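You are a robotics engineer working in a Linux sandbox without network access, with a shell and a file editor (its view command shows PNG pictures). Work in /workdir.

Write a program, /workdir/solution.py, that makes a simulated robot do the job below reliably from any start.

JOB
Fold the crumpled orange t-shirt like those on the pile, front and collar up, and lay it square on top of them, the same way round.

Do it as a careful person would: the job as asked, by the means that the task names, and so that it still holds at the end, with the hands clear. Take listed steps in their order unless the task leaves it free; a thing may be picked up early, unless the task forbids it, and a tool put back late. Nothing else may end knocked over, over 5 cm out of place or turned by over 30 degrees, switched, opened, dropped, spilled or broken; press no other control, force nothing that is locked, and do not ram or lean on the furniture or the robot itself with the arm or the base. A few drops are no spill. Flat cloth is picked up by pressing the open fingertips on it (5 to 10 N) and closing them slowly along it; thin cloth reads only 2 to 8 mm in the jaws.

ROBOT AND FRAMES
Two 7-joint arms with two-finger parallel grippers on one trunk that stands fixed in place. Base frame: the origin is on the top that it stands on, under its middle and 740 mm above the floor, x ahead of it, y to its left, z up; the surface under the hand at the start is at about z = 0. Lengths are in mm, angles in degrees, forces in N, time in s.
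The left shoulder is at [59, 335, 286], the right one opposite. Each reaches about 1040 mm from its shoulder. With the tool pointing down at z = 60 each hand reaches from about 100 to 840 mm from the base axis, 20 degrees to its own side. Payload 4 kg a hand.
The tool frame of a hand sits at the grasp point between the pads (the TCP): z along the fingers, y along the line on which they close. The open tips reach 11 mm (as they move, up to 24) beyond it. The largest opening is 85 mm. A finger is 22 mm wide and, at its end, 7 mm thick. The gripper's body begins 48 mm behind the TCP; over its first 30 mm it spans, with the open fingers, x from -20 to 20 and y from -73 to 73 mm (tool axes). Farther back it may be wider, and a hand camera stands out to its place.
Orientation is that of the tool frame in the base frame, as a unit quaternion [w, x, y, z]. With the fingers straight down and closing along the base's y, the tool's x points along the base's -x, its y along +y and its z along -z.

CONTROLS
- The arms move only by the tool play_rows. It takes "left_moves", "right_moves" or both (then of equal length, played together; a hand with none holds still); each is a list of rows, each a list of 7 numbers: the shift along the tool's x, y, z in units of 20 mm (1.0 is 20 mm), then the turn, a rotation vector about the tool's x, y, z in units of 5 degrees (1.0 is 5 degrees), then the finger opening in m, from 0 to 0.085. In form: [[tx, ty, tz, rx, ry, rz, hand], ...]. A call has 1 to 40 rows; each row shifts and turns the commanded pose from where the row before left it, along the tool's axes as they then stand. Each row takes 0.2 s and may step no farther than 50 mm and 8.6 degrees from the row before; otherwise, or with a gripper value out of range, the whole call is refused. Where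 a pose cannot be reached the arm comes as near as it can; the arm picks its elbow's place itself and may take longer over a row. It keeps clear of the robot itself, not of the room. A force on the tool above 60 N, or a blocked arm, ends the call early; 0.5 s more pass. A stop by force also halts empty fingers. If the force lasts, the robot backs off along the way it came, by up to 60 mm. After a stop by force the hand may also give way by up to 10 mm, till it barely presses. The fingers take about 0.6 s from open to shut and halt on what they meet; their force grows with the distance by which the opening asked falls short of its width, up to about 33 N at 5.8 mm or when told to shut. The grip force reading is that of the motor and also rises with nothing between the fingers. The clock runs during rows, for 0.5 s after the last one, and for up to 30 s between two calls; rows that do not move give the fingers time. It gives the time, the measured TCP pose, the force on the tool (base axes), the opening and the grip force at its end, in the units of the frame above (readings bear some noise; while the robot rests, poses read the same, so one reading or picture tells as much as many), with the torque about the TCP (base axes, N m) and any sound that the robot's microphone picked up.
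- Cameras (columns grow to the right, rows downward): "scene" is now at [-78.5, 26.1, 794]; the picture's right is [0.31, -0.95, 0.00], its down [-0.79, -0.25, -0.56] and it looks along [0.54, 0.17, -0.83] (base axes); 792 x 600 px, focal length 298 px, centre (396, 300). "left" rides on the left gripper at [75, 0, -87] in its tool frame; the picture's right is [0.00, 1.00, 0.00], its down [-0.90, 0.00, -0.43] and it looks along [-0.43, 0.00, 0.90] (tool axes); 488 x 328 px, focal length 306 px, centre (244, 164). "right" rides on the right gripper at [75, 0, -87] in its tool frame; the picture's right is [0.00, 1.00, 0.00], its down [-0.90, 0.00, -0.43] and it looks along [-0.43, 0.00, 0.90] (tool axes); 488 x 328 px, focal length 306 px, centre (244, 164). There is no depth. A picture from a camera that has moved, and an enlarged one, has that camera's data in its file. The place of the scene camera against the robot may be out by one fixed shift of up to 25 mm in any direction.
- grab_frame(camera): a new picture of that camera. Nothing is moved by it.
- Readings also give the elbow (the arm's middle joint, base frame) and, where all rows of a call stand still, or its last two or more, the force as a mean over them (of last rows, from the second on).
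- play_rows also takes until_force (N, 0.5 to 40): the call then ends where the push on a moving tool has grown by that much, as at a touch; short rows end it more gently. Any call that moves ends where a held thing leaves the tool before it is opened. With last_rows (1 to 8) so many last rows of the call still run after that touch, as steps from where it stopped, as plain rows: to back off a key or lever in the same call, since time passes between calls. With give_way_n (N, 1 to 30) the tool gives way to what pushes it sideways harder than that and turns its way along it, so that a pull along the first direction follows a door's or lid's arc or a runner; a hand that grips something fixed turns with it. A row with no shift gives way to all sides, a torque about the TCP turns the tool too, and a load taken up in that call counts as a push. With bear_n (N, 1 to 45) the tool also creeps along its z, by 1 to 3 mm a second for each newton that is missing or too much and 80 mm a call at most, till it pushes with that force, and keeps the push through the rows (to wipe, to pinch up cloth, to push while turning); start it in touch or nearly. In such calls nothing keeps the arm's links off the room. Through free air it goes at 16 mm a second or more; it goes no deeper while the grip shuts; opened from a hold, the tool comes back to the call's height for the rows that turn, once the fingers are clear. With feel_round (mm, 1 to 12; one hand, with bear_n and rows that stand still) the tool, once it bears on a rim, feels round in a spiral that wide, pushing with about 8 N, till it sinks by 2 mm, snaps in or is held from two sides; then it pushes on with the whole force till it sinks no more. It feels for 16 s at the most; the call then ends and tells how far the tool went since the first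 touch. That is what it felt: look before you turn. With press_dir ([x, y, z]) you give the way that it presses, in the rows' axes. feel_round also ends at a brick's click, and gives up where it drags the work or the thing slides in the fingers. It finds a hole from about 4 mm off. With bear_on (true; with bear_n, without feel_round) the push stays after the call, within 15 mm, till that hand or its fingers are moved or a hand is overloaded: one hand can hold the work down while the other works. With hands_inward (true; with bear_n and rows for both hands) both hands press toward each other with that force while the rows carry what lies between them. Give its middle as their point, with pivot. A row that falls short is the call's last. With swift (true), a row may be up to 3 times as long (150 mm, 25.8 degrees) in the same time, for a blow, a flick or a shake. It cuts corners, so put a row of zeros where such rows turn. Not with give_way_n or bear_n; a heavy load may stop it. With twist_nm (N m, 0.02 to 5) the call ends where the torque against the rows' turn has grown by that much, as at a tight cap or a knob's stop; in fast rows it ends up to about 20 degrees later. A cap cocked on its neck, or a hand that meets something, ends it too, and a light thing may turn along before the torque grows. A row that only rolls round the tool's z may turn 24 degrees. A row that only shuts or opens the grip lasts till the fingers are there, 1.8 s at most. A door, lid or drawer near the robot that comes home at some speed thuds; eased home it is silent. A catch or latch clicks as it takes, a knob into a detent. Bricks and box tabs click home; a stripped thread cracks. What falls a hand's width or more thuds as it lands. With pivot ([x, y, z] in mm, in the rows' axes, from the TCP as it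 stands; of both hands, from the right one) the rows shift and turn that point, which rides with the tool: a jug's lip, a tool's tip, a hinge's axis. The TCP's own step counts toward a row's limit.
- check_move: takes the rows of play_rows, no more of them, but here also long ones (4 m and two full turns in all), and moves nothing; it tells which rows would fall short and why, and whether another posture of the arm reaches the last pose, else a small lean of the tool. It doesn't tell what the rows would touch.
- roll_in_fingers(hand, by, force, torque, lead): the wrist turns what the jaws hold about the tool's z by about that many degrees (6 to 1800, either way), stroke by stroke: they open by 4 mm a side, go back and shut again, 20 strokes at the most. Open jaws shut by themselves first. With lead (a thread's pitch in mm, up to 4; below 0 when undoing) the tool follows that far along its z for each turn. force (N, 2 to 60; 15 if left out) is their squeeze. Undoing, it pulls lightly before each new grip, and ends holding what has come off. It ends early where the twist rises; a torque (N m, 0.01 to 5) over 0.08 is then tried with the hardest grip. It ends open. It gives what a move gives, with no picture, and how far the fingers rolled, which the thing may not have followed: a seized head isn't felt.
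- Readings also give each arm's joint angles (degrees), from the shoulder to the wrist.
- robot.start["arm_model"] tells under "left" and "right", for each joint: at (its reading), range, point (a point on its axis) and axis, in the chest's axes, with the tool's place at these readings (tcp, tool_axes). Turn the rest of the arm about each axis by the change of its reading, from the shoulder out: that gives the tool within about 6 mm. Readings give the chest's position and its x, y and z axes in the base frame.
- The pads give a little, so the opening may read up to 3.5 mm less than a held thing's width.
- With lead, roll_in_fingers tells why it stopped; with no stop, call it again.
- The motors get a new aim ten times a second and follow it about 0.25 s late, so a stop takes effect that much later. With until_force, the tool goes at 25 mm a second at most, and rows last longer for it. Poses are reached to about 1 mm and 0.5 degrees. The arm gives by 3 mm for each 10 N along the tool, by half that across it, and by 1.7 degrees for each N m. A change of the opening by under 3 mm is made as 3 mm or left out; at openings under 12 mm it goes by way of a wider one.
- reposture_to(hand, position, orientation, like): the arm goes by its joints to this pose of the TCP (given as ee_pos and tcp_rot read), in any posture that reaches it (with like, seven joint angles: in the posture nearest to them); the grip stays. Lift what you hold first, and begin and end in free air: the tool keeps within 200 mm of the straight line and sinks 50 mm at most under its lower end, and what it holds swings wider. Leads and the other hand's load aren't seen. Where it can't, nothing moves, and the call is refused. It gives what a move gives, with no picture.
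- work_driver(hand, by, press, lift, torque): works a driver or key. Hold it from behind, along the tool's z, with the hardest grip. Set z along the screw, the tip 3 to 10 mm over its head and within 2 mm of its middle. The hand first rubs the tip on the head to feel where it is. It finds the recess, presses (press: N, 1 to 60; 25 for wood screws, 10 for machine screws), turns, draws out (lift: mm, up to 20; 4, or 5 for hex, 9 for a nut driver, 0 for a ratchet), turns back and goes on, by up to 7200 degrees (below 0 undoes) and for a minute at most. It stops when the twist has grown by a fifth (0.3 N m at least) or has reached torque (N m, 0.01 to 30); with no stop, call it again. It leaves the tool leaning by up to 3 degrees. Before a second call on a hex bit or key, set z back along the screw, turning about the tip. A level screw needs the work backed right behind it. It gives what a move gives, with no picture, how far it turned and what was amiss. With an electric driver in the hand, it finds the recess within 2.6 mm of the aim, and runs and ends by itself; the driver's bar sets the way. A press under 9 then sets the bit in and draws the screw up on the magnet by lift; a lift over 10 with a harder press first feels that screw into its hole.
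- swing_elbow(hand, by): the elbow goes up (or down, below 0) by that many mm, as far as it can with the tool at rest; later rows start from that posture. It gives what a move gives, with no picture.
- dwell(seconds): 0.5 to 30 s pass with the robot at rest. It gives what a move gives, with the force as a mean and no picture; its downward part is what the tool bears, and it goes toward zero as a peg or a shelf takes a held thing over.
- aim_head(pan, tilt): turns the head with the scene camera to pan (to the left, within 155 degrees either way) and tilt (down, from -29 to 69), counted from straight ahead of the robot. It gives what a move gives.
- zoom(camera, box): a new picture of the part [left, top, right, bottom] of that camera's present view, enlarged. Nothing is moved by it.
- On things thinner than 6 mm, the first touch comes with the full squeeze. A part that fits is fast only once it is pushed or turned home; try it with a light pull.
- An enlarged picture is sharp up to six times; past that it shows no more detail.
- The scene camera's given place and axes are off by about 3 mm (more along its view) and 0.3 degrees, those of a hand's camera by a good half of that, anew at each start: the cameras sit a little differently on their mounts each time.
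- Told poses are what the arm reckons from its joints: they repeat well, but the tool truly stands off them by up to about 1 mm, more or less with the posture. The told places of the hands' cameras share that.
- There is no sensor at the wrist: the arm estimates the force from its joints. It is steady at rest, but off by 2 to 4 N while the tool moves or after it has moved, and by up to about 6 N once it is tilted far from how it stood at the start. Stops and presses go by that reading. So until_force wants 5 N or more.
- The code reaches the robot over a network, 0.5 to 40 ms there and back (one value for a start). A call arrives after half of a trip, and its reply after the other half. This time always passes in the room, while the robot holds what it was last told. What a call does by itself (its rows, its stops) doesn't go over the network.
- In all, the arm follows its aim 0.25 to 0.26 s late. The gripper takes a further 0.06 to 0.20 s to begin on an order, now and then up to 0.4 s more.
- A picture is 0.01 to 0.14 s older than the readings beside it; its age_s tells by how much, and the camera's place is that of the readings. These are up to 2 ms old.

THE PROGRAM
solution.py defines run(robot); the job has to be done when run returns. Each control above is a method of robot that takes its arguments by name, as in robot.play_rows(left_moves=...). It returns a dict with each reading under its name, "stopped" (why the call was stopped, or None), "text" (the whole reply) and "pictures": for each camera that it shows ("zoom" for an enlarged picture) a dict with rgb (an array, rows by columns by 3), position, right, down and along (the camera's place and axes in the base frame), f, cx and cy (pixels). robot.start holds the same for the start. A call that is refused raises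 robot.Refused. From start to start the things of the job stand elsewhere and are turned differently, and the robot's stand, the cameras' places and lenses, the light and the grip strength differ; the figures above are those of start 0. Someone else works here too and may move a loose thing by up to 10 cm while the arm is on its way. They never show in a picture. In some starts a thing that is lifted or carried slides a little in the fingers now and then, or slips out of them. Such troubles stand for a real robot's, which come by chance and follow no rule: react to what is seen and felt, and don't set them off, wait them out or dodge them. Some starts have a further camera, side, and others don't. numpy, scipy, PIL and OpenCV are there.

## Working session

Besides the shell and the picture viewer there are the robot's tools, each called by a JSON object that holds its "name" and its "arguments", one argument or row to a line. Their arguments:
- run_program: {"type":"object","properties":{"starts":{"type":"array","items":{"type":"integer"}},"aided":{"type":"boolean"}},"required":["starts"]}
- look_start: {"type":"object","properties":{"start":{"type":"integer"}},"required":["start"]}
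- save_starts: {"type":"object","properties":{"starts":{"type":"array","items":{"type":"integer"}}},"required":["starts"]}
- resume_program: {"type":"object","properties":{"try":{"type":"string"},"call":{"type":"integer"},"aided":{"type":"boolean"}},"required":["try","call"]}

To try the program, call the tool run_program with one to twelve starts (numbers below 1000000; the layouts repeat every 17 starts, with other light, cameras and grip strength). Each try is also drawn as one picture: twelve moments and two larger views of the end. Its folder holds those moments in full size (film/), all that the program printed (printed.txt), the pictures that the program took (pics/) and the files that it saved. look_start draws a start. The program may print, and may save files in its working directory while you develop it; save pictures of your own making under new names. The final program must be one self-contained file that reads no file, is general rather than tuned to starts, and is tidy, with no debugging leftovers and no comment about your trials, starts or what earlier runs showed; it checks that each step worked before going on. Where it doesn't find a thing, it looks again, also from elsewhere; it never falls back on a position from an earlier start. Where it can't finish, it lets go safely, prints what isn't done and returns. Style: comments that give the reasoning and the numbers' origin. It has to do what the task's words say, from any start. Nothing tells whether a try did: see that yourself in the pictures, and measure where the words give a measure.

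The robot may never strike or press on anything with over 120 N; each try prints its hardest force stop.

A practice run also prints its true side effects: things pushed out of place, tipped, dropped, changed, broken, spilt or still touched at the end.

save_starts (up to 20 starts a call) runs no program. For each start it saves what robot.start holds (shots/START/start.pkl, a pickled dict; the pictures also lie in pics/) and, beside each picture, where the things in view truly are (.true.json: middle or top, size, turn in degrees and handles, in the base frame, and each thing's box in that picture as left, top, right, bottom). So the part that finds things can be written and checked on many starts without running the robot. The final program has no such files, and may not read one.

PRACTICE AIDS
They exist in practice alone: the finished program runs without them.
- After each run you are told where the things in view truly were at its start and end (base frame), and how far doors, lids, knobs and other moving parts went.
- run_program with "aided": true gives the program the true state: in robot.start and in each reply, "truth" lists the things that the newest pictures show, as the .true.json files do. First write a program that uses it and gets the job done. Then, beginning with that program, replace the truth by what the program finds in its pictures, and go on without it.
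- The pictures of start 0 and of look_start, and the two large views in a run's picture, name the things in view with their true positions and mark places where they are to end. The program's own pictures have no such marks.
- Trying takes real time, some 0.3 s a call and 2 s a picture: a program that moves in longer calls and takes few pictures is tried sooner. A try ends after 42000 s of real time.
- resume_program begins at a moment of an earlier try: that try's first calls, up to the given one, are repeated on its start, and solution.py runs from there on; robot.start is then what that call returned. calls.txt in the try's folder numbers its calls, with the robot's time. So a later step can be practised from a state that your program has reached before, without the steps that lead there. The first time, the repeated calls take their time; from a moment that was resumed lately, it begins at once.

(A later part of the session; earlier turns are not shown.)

```bash
cd /workdir/dev; cat src/h_hands.py
```

```text
# ------------------------------------------------------------------ skills

def astride(grip, opening):
    """The pose in which a grip's inner finger stands in its place while the hand is open so far."""
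    inward, lean = inward_of(grip)
    slope = np.sin(np.radians(lean))
    corner = 9 * abs(np.sin(np.radians(tipping(grip))))     # a tipped finger stands on its corner
    # The outer finger, 7 mm thick, is aimed 1.5 mm into the table; the arm's give makes 5 N of that.
    return changed(grip, -inward * opening / 2, corner + max(grip[2], (opening + 7) * slope - 1.5) - opening / 2 * slope, opening)


def spanned(poses, span):
    """Poses of both hands, moved apart or together to this distance."""
    line = poses['left'][..., :2] - poses['right'][..., :2]
    shift = line * (span / length(line) - 1)[..., None] / 2
    return {h: poses[h] + np.concatenate([sign * shift, 0 * poses[h][..., 2:]], -1) for h, sign in pair(1)}


def bridge(start, end, bulge):
    """A way from some poses to others for hands that hold the shirt: up first, and never farther apart."""
    share = np.array([0, .15, .3, .5, .7, .85, 1])

    def between(a, b):
        return np.linspace(a, b, 21)[np.rint(20 * share).astype(int)]

    ways = {h: between(start[h], end[h]) for h in start}
    middle = np.mean([way[:, :2] for way in ways.values()], 0)
    middle += unit(bearing(middle)) * bulge * np.sin(np.pi * share)[:, None]
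    half = 0
    if len(ways) == 2:
        spans = [length(poses['left'][:2] - poses['right'][:2]) for poses in (start, end)]
        half = unit(90 + between(slant(start), slant(end))) * between(*spans)[:, None] / 2
    for hand, way in ways.items():
        way[:, :2] = middle + half * dict(pair(1))[hand]
        way[:, 2] = np.interp(share, (0, .5), (max(start[hand][2], CLEAR), end[hand][2]))
        way[:, 3] = heading(hand, way) + between(roll_of(hand, start[hand]), wrap(roll_of(hand, end[hand])))
        way[:, 6] = 0
    return {h: list(way) for h, way in ways.items()}


class Hands:
    """Looking, pinching, leading the cloth and letting it go."""

    def __init__(self, robot):
        self.robot, self.arms, self.room, self.holding = robot, Arms(robot), None, []

    def view(self, hand):
        return View(self.robot.grab_frame(camera=hand)['pictures'][hand], hand, self.arms.pose)

    def sweep(self):
        """Views of the whole table, from poses near the robot and high above what stands there."""
        arms, views = self.arms, []
        if self.room:
            arms.travel(AT_REST)
        arms.move({h: [changed(p, around(h, heading(h, p), 330) - p[:2], z=330)] for h, p in arms.pose.items()})
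        for hand in HANDS:
            arms.straighten(hand, lookout(hand, np.clip(heading(hand, arms.pose[hand]), -25, 25), 370, 440, 25))
        for place in [(a, 420, 510, 35) for a in (-50, 0, 45)] + [(a, 290, 450, 4) for a in (45, 0, -60)]:
            # The walls are not known yet, so the hands keep their lean: it holds the wrists back over the robot.
            arms.play(paced({h: np.array(arms.swing(h, lookout(h, *place))) for h in HANDS}, 46))
            views += [self.view(h) for h in HANDS]
        return views

    def effort(self, hand, poses):
        """The price of going to poses: about 0.05 a row."""
        now = self.arms.pose[hand]
        roll = wrap(roll_of(hand, poses)) - roll_of(hand, now)
        return length(poses[:, :3] - now[:3]) / 900 + abs(roll) / 160

    def look_at(self, points):
        """Bring one camera over the points and the other to where it sees the rest; the hands in that order."""
        options = {}
        for hand in HANDS:
            poses = vantages(hand, points[:, :2].mean(0))
            balls, strain = strain_of(hand, poses, self.room.walls)
            poses, balls, strain = (part[strain < LIMIT / 2] for part in (poses, balls, strain))
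            eye, rays, shown = sights(hand, poses, points)
            # Near and steep is best: then the unknown height of the cloth matters least.
            blur = (length(rays) / 500 + 4 * (length(rays[..., :2]) / rays[..., 2]) ** 2).mean(1)
            options[hand] = poses, balls, eye, rays, shown, strain + self.effort(hand, poses), blur
        scores = {h: cost + blur + 30 * (~shown).mean(1) for h, (*_, shown, cost, blur) in options.items()}
        first = min(HANDS, key=lambda h: scores[h].min() if len(scores[h]) else np.inf)
        second = OTHER[first]
        goal, goal_balls, goal_eye, goal_rays, seen = (part[scores[first].argmin()] for part in options[first][:5])
        poses, balls, eye, rays, shown, cost, blur = options[second]
        shown = shown & ~blocked(eye, rays, *covering(first, goal))
        seen = seen & ~blocked(goal_eye, goal_rays, *covering(second, poses))
        score = cost + blur / 8 + 2 * crowding(balls, goal_balls) + (20 * ~seen + 20 * ~(seen | shown) + ~shown).mean(1)
        self.arms.travel({first: goal, second: poses[score.argmin()]})
        return first, second

    def find_shirt(self, points, height):
        """Look at the shirt where it is expected; if it isn't all there, look where it goes on, or everywhere."""
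        views = []
        for _ in range(3):
            for rank, hand in enumerate(self.look_at(at(points, height))):
                views.insert(rank, self.view(hand))
                shirt = Shirt(views, self.room, height)
                if shirt.found and shirt.whole:
                    self.room.note(views[:1])
                    return shirt
            if not shirt.found:
                shirt = Shirt(self.sweep(), self.room, height)
                if not shirt.found:
                    raise Trouble('the orange shirt is nowhere in view')
            middle = shirt.outline.mean(0)
            points = middle + 1.25 * (shirt.outline[::20] - middle)
        return shirt

    def park(self, hand, way):
        """A pose for an idle hand, clear of the other one's way and of the cloth that hangs from that."""
        others = np.concatenate(np.linspace(way[:-1], way[1:], 5))
        angle, radius, z = grid(range(-105, 106, 15), (270, 350, 430), (250, 350, 450)).T
        now = self.arms.pose[hand]
        poses = np.c_[around(hand, angle, radius), z, angle + np.clip(roll_of(hand, now), -90, 90),
                      unit(angle) * (z[:, None] - 250) / 8, np.full(len(z), OPEN)]
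        balls, strain = strain_of(hand, poses, self.room.walls)
        near = crowding(balls[:, None], posture(OTHER[hand], others)[0]) + excess(length(poses[:, None, :2] - others[:, :2]), 350, 120)
        return poses[np.argmin(strain + near.max(1) + self.effort(hand, poses))]

    def easiest(self, strokes, limit=2 * LIMIT):
        """The number of the stroke that strains the arms least, and that stroke with its tilts; None if none will do."""
        ratings = [rate(self.room, stroke) for stroke in strokes]
        choice = int(np.argmin([strain for strain, _ in ratings]))
        return (choice, ratings[choice][1]) if ratings[choice][0] < limit else None

    def approach(self, stroke, goals):
        """Bring hands to where a stroke begins, and an idle one out of its way."""
        for hand, poses in stroke.items():
            if OTHER[hand] not in stroke:
                goals[OTHER[hand]] = self.park(OTHER[hand], [goals[hand], *poses])
        self.arms.travel(goals)

    def feel(self, hand):
        """Lower a hand till it touches; the height of its fingertips there."""
        now = self.arms.pose[hand]
        if not self.arms.play({hand: [changed(now, z=z) for z in np.arange(now[2] - 5, -12, -5)]}, until_force=6):
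            raise Trouble('a hand met nothing on its way down')
        return self.arms.pose[hand][2]

    def height_at(self, point):
        """The height of what stands at a point, by touch."""
        found = self.easiest([{h: pose(point, 40, camera, opening=20)[None]} for h in HANDS for camera in range(0, 180, 30)])
        if not found:
            raise Trouble('no hand reaches the pile')
        (hand, (probe,)), = found[1].items()
        self.approach(found[1], {hand: changed(probe, z=CLEAR)})
        height = self.feel(hand) - 9 * np.sin(np.radians(length(probe[4:6])))
        self.arms.move({hand: [changed(self.arms.pose[hand], z=height + CLEAR)]})
        return height

    def aim(self, hand, grip, shirt):
        """Check from close by that the shirt lies as it was seen, and set the grip on its edge anew."""
        view, (inward, lean) = self.view(hand), inward_of(grip)
        spots = grip[:2] + 1.8 * DISC
        depth = np.where(look_up(shirt.to_print, spots) > 30, look_up(shirt.depth, spots), 0)
        if all(np.mean(shown & (abs(depth) > 22) & ((cloth > .5) != (depth > 0))) > .05
               for cloth, shown in (view.sample(view.orange, at(spots, height)) for height in (8, 25, 45))):
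            raise Trouble('the shirt is not where it was seen')
        edge = grip[:2] - inward * (grip[6] - SPARE)
        spots = edge + turned(grid(range(-16, 17), (-7, 0, 7)), bearing(inward))
        cloth, shown = (part.reshape(-1, 3) for part in view.sample(view.orange, at(spots, 1 + lean)))
        first = np.argmax((cloth > .5).any(1))
        return changed(grip, inward * (first - 16)) if first and shown.all() else grip

    def pinch(self, shirt, stroke, heap):
        """Take hold at a stroke's grips: on edges of the cloth, or on a heap of unknown height."""
        grips = {h: poses[0] for h, poses in stroke.items()}
        self.approach(stroke, {h: over(grip) for h, grip in grips.items()})
        if heap:
            for hand in grips:
                self.feel(hand)
            rows = {h: [changed(self.arms.pose[h], opening=o) for o in np.linspace(grip[6], AJAR, 7)] for h, grip in grips.items()}
        else:
            grips = {h: self.aim(h, grip, shirt) for h, grip in grips.items()}
            rows = {h: [changed(astride(grip, o), opening=max(o, AJAR)) for o in np.linspace(grip[6], 0, 7)] for h, grip in grips.items()}
            self.arms.play({h: [changed(r[0], z=r[0][2] + up) for up in (62, 26, 7, 0)] for h, r in rows.items()})
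        self.holding = list(grips)
        if all(inward_of(grip)[1] < 6 for grip in grips.values()):
            self.arms.play(rows, bear_n=7)
        else:                                      # pressing on the folded shirt would keep the outer finger off the table
            self.arms.play({h: r[1:] for h, r in rows.items()})
        # The order to shut goes by itself: a row that only shuts lasts till the fingers are there.
        self.arms.play({h: [changed(self.arms.pose[h], opening=0)] for h in grips})
        self.check_hold()

    def held(self):
        return [h for h in self.holding if self.arms.holds(h)]

    def check_hold(self):
        if self.held() != self.holding:
            raise Trouble('a hand holds no cloth')

    def carry(self, goals):
        """Bring the cloth to poses of the hands that hold it."""
        start, plans = {h: self.arms.pose[h] for h in goals}, []
        for bulge in (0, 70, -70, 140):
            plans.append(self.arms.plan(bridge(start, goals, bulge), 42))
            if plans[-1][1] < LIMIT / 2:
                break
        tracks, strain = min(plans, key=lambda plan: plan[1])
        if strain > 2 * LIMIT:
            raise Trouble('no free way for the shirt')
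        self.arms.play(tracks)
        self.check_hold()

    def span(self):
        return length(self.arms.pose['left'][:2] - self.arms.pose['right'][:2])

    def stretch(self, span):
        """Draw the hands apart to this span, or till the cloth between them is taut; the span to go on with."""
        if span - self.span() < 8:
            return span
        goals = spanned(self.arms.pose, span)
        count = int((span - self.span()) / 9) + 1
        taut = self.arms.play({h: np.linspace(self.arms.pose[h], goals[h], count + 1)[1:] for h in HANDS}, until_force=5)
        self.check_hold()
        return self.span() - 8 * taut

    def release(self, directions, opening, wipe):
        """Open with the trailing finger standing still, wipe on so far, and rise.

        Wiping smooths the tuft out and leaves nothing on the fingers, but it draws a loose flap along.
        """
        now, far = self.arms.pose, opening / 2 + wipe
        rows = [(opening / 4, 0), *[(d, 0) for d in np.linspace(opening / 2, far, 4)], (far, 35), (far, 70)]
        self.arms.play({h: [changed(now[h], d * along, now[h][2] + up, np.clip(2 * d, 16, opening)) for d, up in rows]
                        for h, along in directions.items()}, leeway=50)
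        self.holding = []

    def lead(self, stroke, step, hang=None, span=None, opening=16, wipe=27):
        """Lead the cloth along a stroke in rows of `step` mm, and let it go.

        It is carried to the pose numbered `hang`, and there stretched to `span` at the most.
        """
        rest = {h: poses[hang or 1:] for h, poses in stroke.items()}
        if hang:
            if hang > 1:
                self.arms.move({h: list(poses[1:hang]) for h, poses in stroke.items()}, step)
            if span:
                rest = spanned(rest, min(span, self.span()))
            self.carry({h: poses[0] for h, poses in rest.items()})
            if span:
                rest = spanned(rest, self.stretch(span))
            rest = {h: poses[1:] for h, poses in rest.items()}
        self.arms.move({h: list(poses) for h, poses in rest.items()}, step)
        self.check_hold()
        self.release({h: unit(bearing(poses[-1] - poses[-2])) for h, poses in stroke.items()}, opening, wipe)

    def lead_alone(self, hand, stroke):
        """Lead the cloth along a stroke with the one hand that still holds it; the other makes way."""
        idle, self.holding = OTHER[hand], [hand]
        stroke = joined({hand: [self.arms.pose[hand]]}, stroke)
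        self.arms.move({idle: self.arms.swing(idle, self.park(idle, stroke[hand]))})
        self.lead(stroke, 42, hang=1)

    def let_go(self):
        """After trouble: set down what is still held, open, and lift the hands clear."""
        arms, held = self.arms, self.held()
        self.holding = []
        steps = [lambda: arms.move({h: [changed(arms.pose[h], z=min(arms.pose[h][2], CLEAR))] for h in held})] if held else []
        steps += [lambda: arms.play({h: [changed(p, opening=max(p[6], THIN))] for h, p in arms.pose.items()}),
                  lambda: arms.move({h: [changed(p, z=max(p[2], 1.5 * CLEAR))] for h, p in arms.pose.items()})]
        for step in steps:
            try:
                step()
            except Trouble as trouble:
                print('while letting go:', trouble)

    def push(self, pile, shift):
        """Slide the pile by the sides of the open fingers, set against its lowest shirt."""
        along, options = unit(bearing(shift)), []
        # The fingers are 22 mm wide.  They lean back a little and reach down as far as they may, so that both meet
        # the lowest shirt and neither meets the one above it.  A hand that has to lean sideways opens less,
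        # so that one finger is at most 12 mm higher than the other.
        contact = -along * (abs(along) @ pile.size / 2 + 12)
        spots = to_world(pile.frame, np.array([contact - 22 * along, contact + shift]))
        ahead = pile.frame[2] + bearing(shift)
        for hand, flip, lean, sideways in product(HANDS, (0, 180), (9, 20, 32), range(-21, 22, 7)):
            slopes = np.sin(np.radians([lean, abs(sideways)]))
            opening = min(12 / max(slopes[1], .01) - 14, THICK)
            z = max(9, 3 + slopes @ (11, opening / 2 + 7))
            poses = np.array([pose(spot, z, ahead + flip, turned((lean, sideways), ahead), opening) for spot in spots])
            strain = strain_of(hand, np.linspace(*poses, 5), self.room.walls)[1].max()
            options.append((strain + (lean - 9) / 6 + abs(sideways) / 7, hand, poses))
        strain, hand, poses = min(options, key=lambda option: option[0])
        if strain > 2 * LIMIT:
            raise Trouble('the pile cannot be pushed from there')
        self.approach({hand: poses}, {hand: changed(poses[0], z=poses[0, 2] + CLEAR)})
        back = changed(poses[1], -22 * unit(ahead))
        for goal, step in ((poses[0], 30), (poses[1], 12), (back, 20), (changed(back, z=CLEAR), 45)):
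            now = self.arms.pose[hand]
            self.arms.play({hand: paced({hand: np.array([now, [*goal[:3], *now[3:]]])}, step)[hand][1:]})
```

```bash
cd /workdir/dev; cat src/i_job.py
```

```text
# --------------------------------------------------------------------- job
BULGE = 15         # the folded shirt is widest at this height, half its thickness
STEPS = 72         # a shirt takes about twelve steps; the rest leaves room to start over five times


class Job:
    """Looks at the shirt, does the step that its state calls for, and looks again."""

    def __init__(self, robot):
        self.hands, self.chance = Hands(robot), np.random.default_rng(0)
        self.room = self.pile = self.layout = None
        self.expected = None            # points that the shirt should now cover
        self.done = ['drop']            # the strokes since it was last a heap
        self.frame = None               # the frame in which the last one ended
        self.misses = 0                 # steps in a row that went wrong
        self.home = None                # the pile's place, if the hands have slid it from there

    def survey(self):
        views = self.hands.sweep()
        self.room = self.hands.room = Room(views)
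        self.hands.arms.walls = self.room.walls
        shirt, outline = Shirt(views, self.room, 20), self.room.pile_outline()
        if not shirt.found or outline is None:
            raise Trouble('the shirt or the pile was not found')
        self.expected = shirt.outline[::20]
        top = self.hands.height_at(rectangle(outline, 0)[0][:2])
        if top < 10:
            raise Trouble('the pile is not where it was seen')
        self.pile = self.find_pile(outline, top)
        self.layout = Layout(self.room, self.pile)

    def find_pile(self, outline, top):
        """Measure the pile near an outline; look wider if it is not all there."""
        for scale in (1.3, 2.2, 3):
            middle = outline.mean(0)
            view = self.hands.view(self.hands.look_at(at(middle + scale * (border(outline, 60) - middle), top))[0])
            pile = self.room.measure_pile(view, outline, top)
            if pile and (not self.pile or abs(pile.size - self.pile.size).max() < 15):
                self.room.note([view])
                return pile
        raise Trouble('the pile was not found')

    def do(self, name, shirt, options, shape, limit=2 * LIMIT, **how):
        """Do the easiest of some strokes, each given with the frame in which it leaves that shape; False if none will do."""
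        found = self.hands.easiest([stroke for stroke, _ in options], limit)
        if not found:
            return False
        stroke, frame = found[1], options[found[0]][1]
        self.expected = shirt.outline[::20]
        self.hands.pinch(shirt, stroke, name == 'heap')
        # Should the cloth slip from here on, it lies anyhow between the two places.
        self.expected = np.r_[self.expected, to_world(frame, shape)]
        self.done = ['drop'] if name == 'heap' else self.done + ['drop']
        self.hands.lead(stroke, **how)
        self.done[-1], self.frame, self.expected = name, frame, to_world(frame, shape)
        return True

    # Unfolding.  Whatever point a shirt hangs from, its lowest point is a sleeve or a hem corner.  Hung from that,
    # the lowest is the one diagonally opposite.  Held by these two, it shows a third; held by two neighbours,
    # it falls open.

    def drag(self, name, shirt, grips):
        options = [(joined({h: [g]}, put(frame, drag(h))), frame) for g in grips for h, frame in self.layout.drags.items()]
        return self.do(name, shirt, options, DRAGGED, step=42, hang=1)

    def drag_heap(self, shirt):
        spots = grid(*[range(-250, 251, 25)] * 2) + shirt.outline.mean(0)
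        spots = self.chance.permutation(spots[look_up(shirt.depth, spots) > min(30, shirt.depth.max() / 3)])[:12]
        heights = 12 + self.pile.top * look_up(filled(self.pile.outline()), spots)
        return self.drag('heap', shirt, [pose(spot, z, a + 90, 2 * unit(a), 60) for spot, z in zip(spots, heights) for a in (0, 90)])

    def drag_tip(self, shirt):
        if self.done[-1] != 'heap':
            return False
        tip = shirt.farthest(self.frame[:2])
        return self.drag('tip', shirt, [grip(tip, shirt.inward(tip) + turn) for turn in (0, -25, 25)])

    def spread(self, shirt):
        if self.done[-1] == 'tip':
            trailing = shirt.farthest(self.frame[:2])
            tips, span = (trailing, shirt.farthest(trailing)), 380      # slack, so that the free tips hang out
        elif self.done[-1] in ('spread', 'hem') and self.done.count('spread') < 6:
            tips, span = shirt.neighbours(self.frame), CUFFS
        elif self.done[-1] == 'askew' and self.done.count('askew') < 3:
            tips, span = [shirt.cuff(self.frame, side) for side in (1, -1)], CUFFS
        else:
            return False
        frame = self.layout.spread
        lay = put(frame, spread(self.layout.spread_side, span))
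        options = [(joined({h: [grip(tip, shirt.inward(tip) + turn)] for h, tip, turn in zip(hands, tips, turns)}, lay), frame)
                   for hands in (HANDS, HANDS[::-1]) for turns in grid(*[(0, -25, 25)] * 2)]
        return self.do('spread', shirt, options, SPREAD, step=32, hang=1, span=span)

    # Laying it flat and face down.  Which face a lay by the hem leaves up depends on which corner the left hand
    # takes.  If the arms would have to cross for that, a second lay turns the shirt over.

    def lay_by_hem(self, shirt, frame, half, side, limit):
        edges = [-shirt.edge(frame, 1, -1, s * (half - 10)) for _, s in pair(side)]
        stroke = joined(put(frame, take_hem(side, half, edges)), put(self.layout.flat, lay_by_hem(-self.layout.side)))
        return self.do('hem', shirt, [(stroke, self.layout.flat)], FLAT, limit, step=30, hang=1, span=2 * HEM - 24)

    def flatten(self, shirt):
        """If the hem lies open, bring the shirt nearer to lying flat and face down; once it does, begin to fold."""
        hem = shirt.hem()
        if self.done[-1] == 'hem':
            # Held by its true corners, the shirt fits its outline to 4 to 14 mm.  At over 60 it was no hem at all.
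            frame, misfit = shirt.fit(BODY, self.frame)
            if misfit > 60:
                return False
            last = self.done[-3:] == ['hem'] * 3
            true = misfit < 17 and not shirt.askew(frame)
            smooth = misfit < 14 if last else misfit < 12 and not shirt.droops(frame)
            strip = moved(frame, np.clip(shirt.collar(frame), -10, 10) + CREEP, 0)
            if true and smooth and not shirt.shows_print and self.fold_side(shirt, strip, 1):
                return True
            if last or not true or not hem:
                self.done[-1], self.frame = 'askew', frame
        if not hem or self.done[-1] in ('askew', 'heap'):
            return False
        corner = self.layout.side if shirt.shows_print else -self.layout.side
        return any(self.lay_by_hem(shirt, *hem, side, limit) for limit in (LIMIT, 2 * LIMIT) for side in (corner, -corner))

    # Folding and stacking.

    def fold_side(self, shirt, frame, side):
        """Fold one side in; the frame's y axis is to be the middle line of the strip that is left."""
        half_width = self.pile.body[0] / 2
        options = [(put(frame, fold_side(shirt.side_grips(frame, side, h), side, half_width, 8)), frame) for h in HANDS]
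        return self.do('side', shirt, options, FLAT, step=25, opening=32, wipe=6)

    def tow(self, shirt, frame, width):
        """Draw the strip nearer if that makes the rest easier."""
        distance = min(TOWS, key=lambda d: self.layout.finishing(frame, d))
        option = put(frame, tow(-self.layout.side, width, distance)), moved(frame, 0, -distance)
        return distance > 0 and self.done[-2:] != ['tow'] * 2 and self.do('tow', shirt, [option], STRIP, step=25)

    def halve(self, shirt, frame, size):
        """Fold the strip in half.  It is towed a second time only if there is no other way."""
        frame = moved(frame, 0, -size[1] / 2)
        if self.done[-1] != 'tow' and self.tow(shirt, frame, size[0]):
            return True
        # The shoulders slope back to the side folds, so the fingers keep well inside of these.
        xs = {s: s * max(ASIDE, shirt.edge(frame, 0, s, size[1] - THICK + SPARE) - 21) for s in (1, -1)}
        stroke = put(frame, fold_in_half(-self.layout.side, {s: (x, shirt.edge(frame, 1, 1, x)) for s, x in xs.items()}))
        # With the hands so near each other, the few tilts that are rated overstate the strain.
        return (self.do('half', shirt, [(stroke, frame)], PACKET, 3 * LIMIT, step=32, wipe=THICK - SPARE - 4)
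                or self.tow(shirt, frame, size[0]))

    def slide_pile(self, shift):
        pile = self.pile
        self.home = pile.frame[:2] if self.home is None else self.home
        self.hands.push(pile, shift)
        pile.frame = moved(pile.frame, *shift)
        self.pile = self.find_pile(pile.outline(), pile.top)

    def way_home(self):
        """The slide along one of its axes that takes the pile back to its place; none if it is within 36 mm of that.

        It stops 15 mm short, or the shirt on top might come to rest against what stood close by.
        """
        back = np.zeros(2) if self.home is None else to_local(self.pile.frame, self.home)
        return (back - 15 * np.sign(back)) * (abs(back) == abs(back).max()) * (length(back) > 36)

    def stack(self, shirt, frame, size):
        side = self.layout.side
        self.pile = self.find_pile(self.pile.outline(), self.pile.top)
        shift = self.layout.pile_place(self.pile, side)[1]
        if shift.any():
            self.slide_pile(shift)
        stroke = joined(put(frame, take_packet(side, size[1])), put(self.pile.frame, lay_packet(side, size[1], self.pile.top)))
        return self.do('stack', shirt, [(stroke, self.pile.frame)], self.pile.local(60), step=22, hang=3, opening=32, wipe=22)

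    def fold(self, shirt):
        """Do the next fold if the shirt lies as the last one should have left it."""
        if self.done[-1] not in ('side', 'tow', 'half'):
            return False
        width, long = self.pile.body
        frame, size, stray = shirt.squared(self.frame[2])
        if stray < 24 and abs(size[0] - width) < 20:
            if self.done[-1] == 'half':
                frame = moved(frame, 0, 0, 180)
                return shirt.faces_up(frame) and abs(size[1] - long) < 18 and self.stack(shirt, frame, size)
            return abs(size[1] - NECK[1]) < 24 and self.halve(shirt, frame, size)
        misfit = shirt.fit(BODY[BODY[:, 0] < 60], self.frame)[1]
        off = np.array([shirt.edge(self.frame, 0, 1, y) for y in range(30, 370, 30)]) - width / 2
        # The second fold makes up half of the first one's error: both the width and the collar's place count.
        return misfit < 16 and abs(off).max() < 18 and self.fold_side(shirt, moved(self.frame, np.median(off) / 2, 0), -1)

    def neat(self, shirt):
        """Whether the shirt lies square on the pile, the right way round, with print and collar in the middle.

        The job allows 25 mm in size and at the edges; 3 of these are kept back for the error of measuring.
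        """
        pile = self.pile
        frame, size, stray = shirt.squared(pile.frame[2])
        outline = to_local(pile.frame, shirt.core())
        errors = (*(outline.max(0) - pile.size / 2), *(outline.min(0) + pile.size / 2), shirt.collar(frame),
                  *(rectangle(outline, 0)[1] - pile.size), *(size + (0, POINTS) - pile.size))
        beside = self.room.foreign(shirt.views[:1], pile.top)[0] & (shirt.depth > -60)
        return (shirt.faces_up(frame) and np.abs(errors).max() < 22 and stray < 15
                and abs(frame[2] - pile.frame[2]) < 7 and not beside.any())

    def step(self):
        """One look and one stroke; tells whether the job is done."""
        if not self.layout:
            self.survey()
        last, pile = self.done[-1], self.pile
        on_pile = last in ('stack', 'slide')
        shirt = self.hands.find_shirt(self.expected, pile.top + BULGE if on_pile else BULGE if last == 'half' else 4)
        if on_pile:
            frame, _, stray = shirt.squared(pile.frame[2])
            if last == 'slide':                    # the shirt hides the pile, but shows how far that went
                pile.frame = pile.frame + frame - self.frame
            self.frame = frame
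            if self.neat(shirt) if last == 'stack' else shirt.shows_print and stray < 25:
                back = self.way_home()
                if back.any():
                    self.done[-1], self.expected = 'slide', to_world(moved(pile.frame, *back), pile.local(60))
                    self.hands.push(pile, back)
                return not back.any()
        if self.layout.outdated():
            with suppress(Trouble):                # the shirt may hide part of it
                self.pile = self.find_pile(pile.outline(), pile.top)
            self.layout = Layout(self.room, self.pile)
        actions = self.fold, self.flatten, self.spread, self.drag_tip, self.drag_heap
        if not any(action(shirt) for action in actions[-1 if self.misses > 2 else 0:]):
            raise Trouble('the shirt lies out of reach')
        return False

    def recover(self):
        """After trouble: a shirt that still hangs from one hand is drawn down onto the table; then all is let go."""
        held = self.hands.held()
        if len(held) == 1 and self.hands.arms.pose[held[0]][2] > CLEAR:
            frame = self.layout.drags[held[0]]
            self.expected = np.r_[self.expected, to_world(frame, DRAGGED)]
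            with suppress(Trouble):                # failing that, it is set down where it is
                self.hands.lead_alone(held[0], put(frame, drag(held[0])))
                self.done, self.frame, self.expected = ['heap'], frame, to_world(frame, DRAGGED)
        self.hands.let_go()

    def give_up(self):
        if self.done[-1] != 'slide':
            print('Not done: the shirt does not lie folded and square on the pile.')
            try:
                if self.way_home().any():
                    self.slide_pile(self.way_home())
            except Trouble as trouble:
                print('While sliding the pile back:', trouble)
                self.hands.let_go()
        if self.way_home().any():
            print('Not done: the pile is not back in its place.')


def run(robot):
    job = Job(robot)
    for _ in range(STEPS):
        try:
            if job.step():
                return
            job.misses = 0
        except Trouble as trouble:
            print('Trying again:', trouble)
            job.misses += 1
            job.recover()
        if job.misses > 8:
            break
    job.give_up()
```

```bash
cd /workdir/dev; cat src/a_geom.py src/b_arm.py src/c_robot.py
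```

```text
"""Fold a crumpled t-shirt with two arms and lay it square on its pile.

Lengths are in mm and angles in degrees, in the robot's base frame.
"""
from contextlib import suppress
from itertools import product

import cv2
import numpy as np
from scipy import ndimage
from scipy.spatial.transform import Rotation

HANDS = ('left', 'right')
OTHER = {'left': 'right', 'right': 'left'}


class Trouble(Exception):
    """A step did not work; the caller lets go, looks again and starts over."""


# ---------------------------------------------------------------- geometry
# A frame is (x, y, turn) on the table.  A pose is seven numbers: the point
# between the fingertips (3), the bearing in which the hand camera stands out,
# the tilt of the fingers from straight down (a vector, 2) and the opening.

def unit(angle):
    return np.stack([np.cos(np.radians(angle)), np.sin(np.radians(angle))], -1)


def bearing(v):
    return np.degrees(np.arctan2(v[..., 1], v[..., 0]))


def wrap(angle, period=360):
    return (angle + period / 2) % period - period / 2


def length(v):
    return np.sqrt(dot(v, v))


def dot(a, b):
    return np.einsum('...i,...i->...', a, b)


def at(xy, z):
    xy = np.asarray(xy, float)
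    return np.concatenate([xy, np.broadcast_to(z, xy.shape[:-1])[..., None]], -1)


def turned(v, angle):
    v, (c, s) = np.asarray(v, float), np.moveaxis(unit(angle), -1, 0)
    return np.stack([c * v[..., 0] - s * v[..., 1], s * v[..., 0] + c * v[..., 1]], -1)


def to_world(frame, xy):
    return frame[..., :2] + turned(xy, frame[..., 2])


def to_local(frame, xy):
    return turned(xy - frame[..., :2], -frame[..., 2])


def pose(xy, z, camera, tilt=(0, 0), opening=0):
    return np.array([*xy, z, camera, *tilt, opening], float)


def placed(frame, local):
    """Poses given in a frame, as poses in the base frame."""
    xy = to_world(frame, local[..., :2])
    out = np.array(np.broadcast_to(local, xy.shape[:-1] + (7,)))
    out[..., :2], out[..., 4:6] = xy, turned(local[..., 4:6], frame[..., 2])
    out[..., 3] += frame[..., 2]
    return out


def changed(old, shift=(0, 0), z=None, opening=None):
    new = old.copy()
    new[:2] += shift
    new[2] = old[2] if z is None else z
    new[6] = old[6] if opening is None else opening
    return new


def grid(*axes):
    return np.stack(np.meshgrid(*axes, indexing='ij'), -1).reshape(-1, len(axes)).astype(float)


def border(corners, step):
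    """Points along a closed polygon, at most `step` apart."""
    corners = np.asarray(corners, float)
    return np.concatenate([np.linspace(a, b, int(length(b - a) // step) + 1, endpoint=False)
                           for a, b in zip(corners, np.roll(corners, -1, 0))])


def box(half_x, y0, y1):
    return np.array([(-half_x, y0), (half_x, y0), (half_x, y1), (-half_x, y1)], float)


# --------------------------------------------------------------- arm model
# Shoulders and link lengths are those of the robot's arm model.  Each arm is
# kept in an upright plane, elbow up, and is wrapped in balls for clearance.
SHOULDER = {'left': np.array([60., 330, 286]), 'right': np.array([60., -330, 286])}
SENSE = {'left': -1, 'right': 1}       # the left arm's joints turn the other way round
UPPER_ARM, FOREARM, WRIST_TO_TCP = 421, 314, 310
CAMERA_AT = np.array([75., 0, -87])
BALLS = np.array([50, 50, 50, 48, 48, 48, 46, 45, 40, 26, 26, 28, 28, 18, 18], float)
STRAY = np.array([7, 14, 20, 14, 7] + [0] * 10)    # the elbow does not quite keep to that plane
ELBOW, WRIST, FINGERS = 2, 5, 13       # the numbers of their balls
POSTS = ((60, 330, 50, 330), (60, -330, 50, 330), (0, 0, 42, 200), (-40, 0, 40, 900))  # x, y, radius, top
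SHELF_HEIGHT, SHELF_DEPTH = 775, 195   # room left for what hangs on a wall above the work
LIMIT = 9                      # each term of the strain reaches this at its hard limit


def tip_length(opening):
    """The fingertips swing forward as they close: 11 mm past the TCP open, 24 mm shut."""
    return np.interp(opening, [20, 40, 60, 85], [24, 22.8, 19, 11])


def tool_axes(poses):
    tilt = np.radians(poses[..., 4:6])
    size = length(tilt)
    z = at(tilt * np.sinc(size / np.pi)[..., None], -np.cos(size))
    level = at(unit(poses[..., 3]), 0)
    x = level - (dot(level, z) / (1 + np.cos(size)))[..., None] * (z - [0, 0, 1])
    return x, np.cross(z, x), z


def tool_frame(poses):
    """TCP and rotation matrix of poses."""
    x, y, z = tool_axes(poses)
    return poses[..., :3] - tip_length(poses[..., 6:]) * z, np.stack([x, y, z], -1)


def heading(hand, point):
    return bearing(point[..., :2] - SHOULDER[hand][:2])


def roll_of(hand, poses):
    """The camera's bearing, counted from the arm's heading.  The wrist's stop lies at about half a turn."""
    return poses[..., 3] - heading(hand, poses)


def around(hand, angle, radius):
    return SHOULDER[hand][:2] + unit(angle) * np.asarray(radius)[..., None]


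def excess(value, easy, hard):
    """0 up to the easy value, LIMIT at the hard one, and steep beyond that."""
    share = np.maximum((value - easy) / (hard - easy), 0)
    return LIMIT * (share ** 2 + 10 * np.maximum(share - 1, 0))


def posture(hand, poses):
    """Balls round the arm, strain on its joints, and the direction of its forearm with its three bends."""
    x, y, z = tool_axes(poses)
    tcp = poses[..., :3] - tip_length(poses[..., 6:]) * z
    wrist = tcp - WRIST_TO_TCP * z
    line = wrist - SHOULDER[hand]
    reach, radius = length(line), length(line[..., :2]) + 1e-6
    cosine = (UPPER_ARM ** 2 + reach ** 2 - FOREARM ** 2) / (2 * UPPER_ARM * reach)
    rise = np.arctan2(line[..., 2], radius) + np.arccos(np.clip(cosine, -1, 1))
    upper = at(line[..., :2] * (np.cos(rise) / radius)[..., None], np.sin(rise))
    elbow = SHOULDER[hand] + UPPER_ARM * upper
    fore = (wrist - elbow) / length(wrist - elbow)[..., None]
    bends = np.degrees([np.pi / 2 - rise, np.arccos(np.clip(dot(upper, fore), -1, 1)),
                        np.arccos(np.clip(dot(fore, z), -1, 1))])
    roll = np.degrees(np.arctan2(dot(fore, y), dot(fore, x)))
    # The joint ranges allow a reach of 243 to 735, a wrist bend of 117 and a
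    # roll of 175.  A straight wrist, or one above the shoulder, is singular, and
    # an upper arm that leans back does not follow when the hand swings round.
    strain = (excess(reach, 700, 730) + excess(reach, 292, 258) + excess(radius, 140, 70) + excess(bends[0], 10, -15)
              + excess(bends[2], 102, 115) + excess(bends[2], 25, 0) + excess(abs(roll), 150, 175)
              + excess(z[..., 2] - fore[..., 2], -.1, .3))
    knuckle, finger = (18 + poses[..., 6:] / 3) * y, (8 + poses[..., 6:] / 2) * y
    balls = np.stack([elbow - 280 * upper, elbow - 140 * upper, elbow, elbow + 105 * fore, elbow + 210 * fore, wrist,
                      tcp - 225 * z, tcp - 150 * z, tcp - 95 * z, tcp - 50 * z + knuckle, tcp - 50 * z - knuckle,
                      tcp - 100 * z + 72 * x + 22 * y, tcp - 100 * z + 72 * x - 22 * y, tcp + finger, tcp - finger], -2)
    return balls, strain, (fore, bends)


def joint_angles(hand, goal):
    """The seven joints' angles at a pose, with the arm in its upright plane."""
    balls, _, (fore, (shoulder, elbow, wrist)) = posture(hand, goal)
    x, y, z = tool_axes(goal)
    turn, sign = heading(hand, balls[WRIST]), SENSE[hand]
    normal = at(unit(turn + 90), 0)
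    twist, roll = np.degrees(np.arctan2([z @ normal, fore @ y], [z @ np.cross(normal, fore), fore @ x]))
    return np.array([sign * turn, shoulder, 0, elbow, -sign * twist, wrist, sign * roll])


def strain_of(hand, poses, walls):
    """Balls and strain of poses, counting the walls, the table and the robot's own posts."""
    balls, strain, _ = posture(hand, poses)
    height = balls[..., 2]
    gap = height - BALLS + 15                       # the table is the best known of them
    gap[..., FINGERS:] = np.inf                     # and the fingers are meant to touch it
    for normal, offset in walls:
        to_wall = offset - balls[..., :2] @ normal - BALLS - STRAY
        to_shelf = np.maximum(to_wall - SHELF_DEPTH, SHELF_HEIGHT - height - BALLS) + 20
        gap = np.minimum(gap, np.minimum(to_wall, to_shelf))
    for x, y, radius, top in POSTS:
        first = WRIST + 1 if y == SHOULDER[hand][1] else 0
        to_post = length(at(balls[..., :2] - (x, y), np.maximum(height - top, 0))) - BALLS - radius
        gap[..., first:] = np.minimum(gap, to_post)[..., first:]
    return balls, strain + excess(gap.min(-1), 50, 5)


def crowding(balls, others):
    """Strain from the nearness of the two arms."""
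    balls, others, radii = (part.astype(np.float32) for part in (balls, others, BALLS + STRAY))
    square = (dot(balls, balls)[..., :, None] + dot(others, others)[..., None, :]
              - 2 * balls @ np.swapaxes(others, -1, -2))
    gap = np.sqrt(np.maximum(square, 0)) - (radii[:, None] + radii)
    return excess(gap.reshape(*gap.shape[:-2], -1).min(-1), 45, 5)


def with_tilts(poses, tilts):
    out = np.array(np.broadcast_to(poses[..., None, :], poses.shape[:-1] + (tilts.shape[-2], 7)))
    out[..., 4:6] += tilts
    return out


def eased(hand, poses, walls, keep, over=None):
    """Each pose with the `keep` extra tilts that suit the arm best; their balls and their strain.

    Fingers that are to pinch come down from the poses `over` these.  They may tip
    only about the line on which they close, so that both still meet the table.
    """
    if over is not None:
        amounts = np.array([0, 7, -7, 14, -14, 22, -22])
        tilts, price = amounts[:, None] * unit(poses[..., 3:4]), (amounts / 14) ** 2
    else:
        amounts = np.array([(0, 0), (15, 0), (30, 0), (45, 0), (58, 0), (-15, 0), (-30, 0),
                            (0, 18), (0, -18), (30, 25), (30, -25)])
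        tilts, price = turned(amounts, heading(hand, poses)[..., None]), (length(amounts) / 40) ** 2
    options = with_tilts(poses, tilts)
    balls, strain = strain_of(hand, options, walls)
    if over is not None:
        strain = np.maximum(strain, strain_of(hand, with_tilts(over, tilts), walls)[1])
    best = (*np.indices(strain.shape[:-1] + (keep,))[:-1], np.argsort(strain + price)[..., :keep])
    return options[best], balls[best], (strain + price)[best]


TILTS = np.array(sorted((t for t in grid(*[np.arange(-64, 65, 8)] * 2) if length(t) < 66), key=length))
TILT_CHANGE = (length(TILTS[:, None] - TILTS) / 16) ** 2


def relieved(tracks, walls, still, exact):
    """Tilt the hands along their tracks so that the arms reach and keep clear.

    The tilts are chosen for a whole track at once (dynamic programming), one arm
    after the other.  Returns the tracks and the worst strain left on them.
    """
    tracks, moving = dict(tracks), [h for h in HANDS if h not in still]
    options = {h: with_tilts(tracks[h], TILTS) for h in moving}
    fits = {h: strain_of(h, options[h], walls) for h in moving}
    for turn, hand in enumerate(moving + moving[:-1]):
        balls, strain = fits[hand]
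        if turn or len(moving) == 1:
            strain = strain + crowding(balls, posture(OTHER[hand], tracks[OTHER[hand]])[0][:, None])
        cost = strain + (length(TILTS) / 40) ** 2
        cost[0, 1:] = 1e9
        cost[-1, 1:] += 1e9 * exact
        total, came = cost[0], []
        for row in cost[1:]:
            through = total + TILT_CHANGE
            came.append(through.argmin(1))
            total = through.min(1) + row
        choice = [total.argmin()]
        for back in came[::-1]:
            choice.insert(0, back[choice[0]])
        tilt = TILTS[choice]
        tilt[1:-1] = (tilt[:-2] + 2 * tilt[1:-1] + tilt[2:]) / 4
        tracks[hand] = options[hand][:, 0].copy()
        tracks[hand][:, 4:6] += tilt
    fits = {h: strain_of(h, tracks[h], walls) for h in HANDS}
    strain = np.maximum(np.max([fits[h][1] for h in moving], 0), crowding(fits['left'][0], fits['right'][0]))
    return tracks, strain[1:].max() - max(strain[0] - LIMIT / 2, 0)   # a way out of a tight spot is allowed


def paced(tracks, step, turn=8.):
    """Resample both tracks so that no row shifts by more than `step` or turns by more than `turn`."""
    effort = 1e-6
    for track in tracks.values():
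        tcp, axes = tool_frame(track)
        angle = np.degrees(Rotation.from_matrix(np.swapaxes(axes[:-1], 1, 2) @ axes[1:]).magnitude())
        effort = np.maximum(effort, np.maximum(length(np.diff(tcp, axis=0)) / step, angle / turn))
    clock = np.r_[0, np.cumsum(effort)]
    times = np.linspace(0, clock[-1], int(clock[-1]) + 2)
    return {h: np.stack([np.interp(times, clock, column) for column in track.T], 1) for h, track in tracks.items()}


# ------------------------------------------------------------------ motion
CLEAR = 95        # fingertip height for travel: above the pile, the heap and a low basket
OPEN = 85


def lookout(hand, angle, radius, z, lean):
    """An open hand that points and looks away from its shoulder."""
    return pose(around(hand, angle, radius), z, angle, unit(angle) * lean, OPEN)


AT_REST = {hand: lookout(hand, 0, 390, 250, 0) for hand in HANDS}     # far from each other and from any joint's limit


class Arms:
    """Moves the two hands through poses and checks that they got there."""

    def __init__(self, robot):
        self.robot, self.walls, self.pose = robot, [], {}
        self.reading = robot.start
        for hand in HANDS:
            opening = self.reading[hand + '_opening']
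            self.pose[hand] = pose((0, 0), 0, 0, opening=min(opening, OPEN) if opening > 15 else 0)
        self.take(robot.start)

    def measured(self, hand):
        w, x, y, z = self.reading[hand + '_tcp_rot']
        return np.array(self.reading[hand + '_ee_pos'], float), Rotation.from_quat([x, y, z, w]).as_matrix()

    def take(self, reply):
        """Note a reply; the poses then are the measured ones."""
        self.reading = reply
        for hand in HANDS:
            tcp, axes = self.measured(hand)
            x, z, opening = axes[:, 0], axes[:, 2], self.pose[hand][6]
            level = x + x[2] / (1 - z[2]) * (z - [0, 0, 1])
            tip = tcp + tip_length(opening) * z
            camera = heading(hand, tip) + SENSE[hand] * reply[hand + '_joint angles'][6]     # tells which way the wrist has rolled
            camera += wrap(bearing(level) - camera)
            tilt = unit(bearing(z)) * np.degrees(np.arccos(min(-z[2], 1)))
            self.pose[hand] = pose(tip[:2], tip[2], camera, tilt, opening)

    def play(self, tracks, leeway=15, **options):
        """Play poses, one to a row.  With options, tell whether they ended the move; without, the hands must arrive."""
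        for first in range(0, len(next(iter(tracks.values()))), 40):
            moves = {}
            for hand, track in tracks.items():
                track = np.array(track[first:first + 40])
                tcp, axes = (np.concatenate([[now], rest]) for now, rest in zip(self.measured(hand), tool_frame(track)))
                back = np.swapaxes(axes[:-1], 1, 2)
                shift = (back @ np.diff(tcp, axis=0)[..., None])[..., 0]
                turn = Rotation.from_matrix(back @ axes[1:]).as_rotvec(degrees=True)
                moves[hand + '_moves'] = np.c_[shift / 20, turn / 5, np.clip(track[:, 6], 0, OPEN) / 1000].tolist()
                self.pose[hand] = track[-1]
            aims = dict(self.pose)
            try:
                self.take(self.robot.play_rows(**moves, **options))
            except self.robot.Refused as refusal:
                self.take(self.reading)
                raise Trouble(f'a move was refused: {refusal}')
            if options:
                return bool(self.reading['stopped'])
            if self.reading['stopped'] or any(length(aims[h][:3] - self.pose[h][:3]) > leeway for h in tracks):
                raise Trouble(f"a move ended early: {self.reading['stopped'] or 'a hand fell short'}")

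    def plan(self, ways, step, exact=False):
        """Rows through the given poses, and their worst strain."""
        count = len(next(iter(ways.values())))
        tracks = {h: np.array([self.pose[h], *ways.get(h, [self.pose[h]] * count)]) for h in HANDS}
        for track in tracks.values():
            track[:, 3] = np.unwrap(track[:, 3], period=360)
        tracks, strain = relieved(paced(tracks, 45, 12), self.walls, [h for h in HANDS if h not in ways], exact)
        return {h: track[1:] for h, track in paced(tracks, step).items() if h in ways}, strain

    def move(self, ways, step=46, **options):
        """Go through poses; the openings change evenly on the way."""
        tracks, strain = self.plan(ways, step)
        if strain > 2 * LIMIT:
            raise Trouble('the arms cannot follow a move')
        return self.play(tracks, **options)

    def swing(self, hand, goal, pull=0):
        """A way for an empty hand: up and round its own shoulder, drawn in by the share `pull` on the way."""
        start = changed(self.pose[hand], z=max(self.pose[hand][2], CLEAR - 5))
        share = np.linspace(0, 1, 7)
        course = np.array([heading(hand, p) for p in (start, goal)])
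        radius = np.array([length(p[:2] - SHOULDER[hand][:2]) for p in (start, goal)])
        way = np.linspace(start, goal, 7)
        angle = np.interp(share, (0, 1), course)
        way[:, :2] = around(hand, angle, np.interp(share, (0, 1), radius) * (1 - pull * np.sin(np.pi * share)))
        way[:, 3] = angle + np.interp(share, (0, 1), (roll_of(hand, start), wrap(roll_of(hand, goal))))
        way[:, 2] += 250 * max(pull, 0) * np.sin(np.pi * share)
        return list(way)

    def travel(self, goals, detour=True):
        """Bring empty hands to poses, if need be one after the other or by a detour."""
        self.level_elbows(self.pose, AT_REST)
        best = None
        for pull, first in [(p, f) for f in (None, *goals) for p in (0, .25, -.2)]:
            ways = {h: self.swing(h, goal, pull) for h, goal in goals.items()}
            if first:
                ways = {h: way + way[-1:] * 7 if h == first else way[:1] * 7 + way for h, way in ways.items()}
            tracks, strain = self.plan(ways, 46, exact=True)
            if best is None or strain < best[1] - 1:
                best = tracks, strain
            if strain < LIMIT / 2:
                break
        if best[1] > LIMIT and detour:
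            self.travel(AT_REST, False)
            return self.travel(goals, False)
        if best[1] > 2 * LIMIT:
            raise Trouble('no free way for the hands')
        count = len(next(iter(best[0].values())))
        for rows in np.array_split(np.arange(count), count // 18 + 1):
            self.play({h: track[rows] for h, track in best[0].items()})
            self.level_elbows(self.pose)

    def straighten(self, hand, goal):
        """Go to a pose by the joints, ending with the arm in its upright plane."""
        tcp, axes = tool_frame(changed(goal, opening=self.pose[hand][6]))
        x, y, z, w = Rotation.from_matrix(axes).as_quat()
        try:
            self.take(self.robot.reposture_to(hand=hand, position=tcp.tolist(), orientation=np.array([w, x, y, z]).tolist(),
                                              like=joint_angles(hand, goal).tolist()))
        except self.robot.Refused as refusal:
            raise Trouble(f'an arm could not be straightened: {refusal}')

    def level_elbows(self, *places):
        """An elbow lags whenever its hand swings round, and the lags would add up.

        It is brought back into its plane at the first of these places where that works.
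        """
        for place, hand in ((place, hand) for place in places for hand in HANDS):
            off = length(self.reading[hand + '_elbow'] - posture(hand, self.pose[hand])[0][ELBOW])
            if off > 40 or abs(self.reading[hand + '_joint angles'][2]) > 35:
                with suppress(Trouble):            # too near the other arm: it is done at the next stop
                    self.straighten(hand, place[hand])

    def holds(self, hand):
        """Shut and empty, the jaws read 0; the thinnest tuft of cloth keeps them 0.3 mm apart."""
        return self.reading[hand + '_opening'] > .15
```

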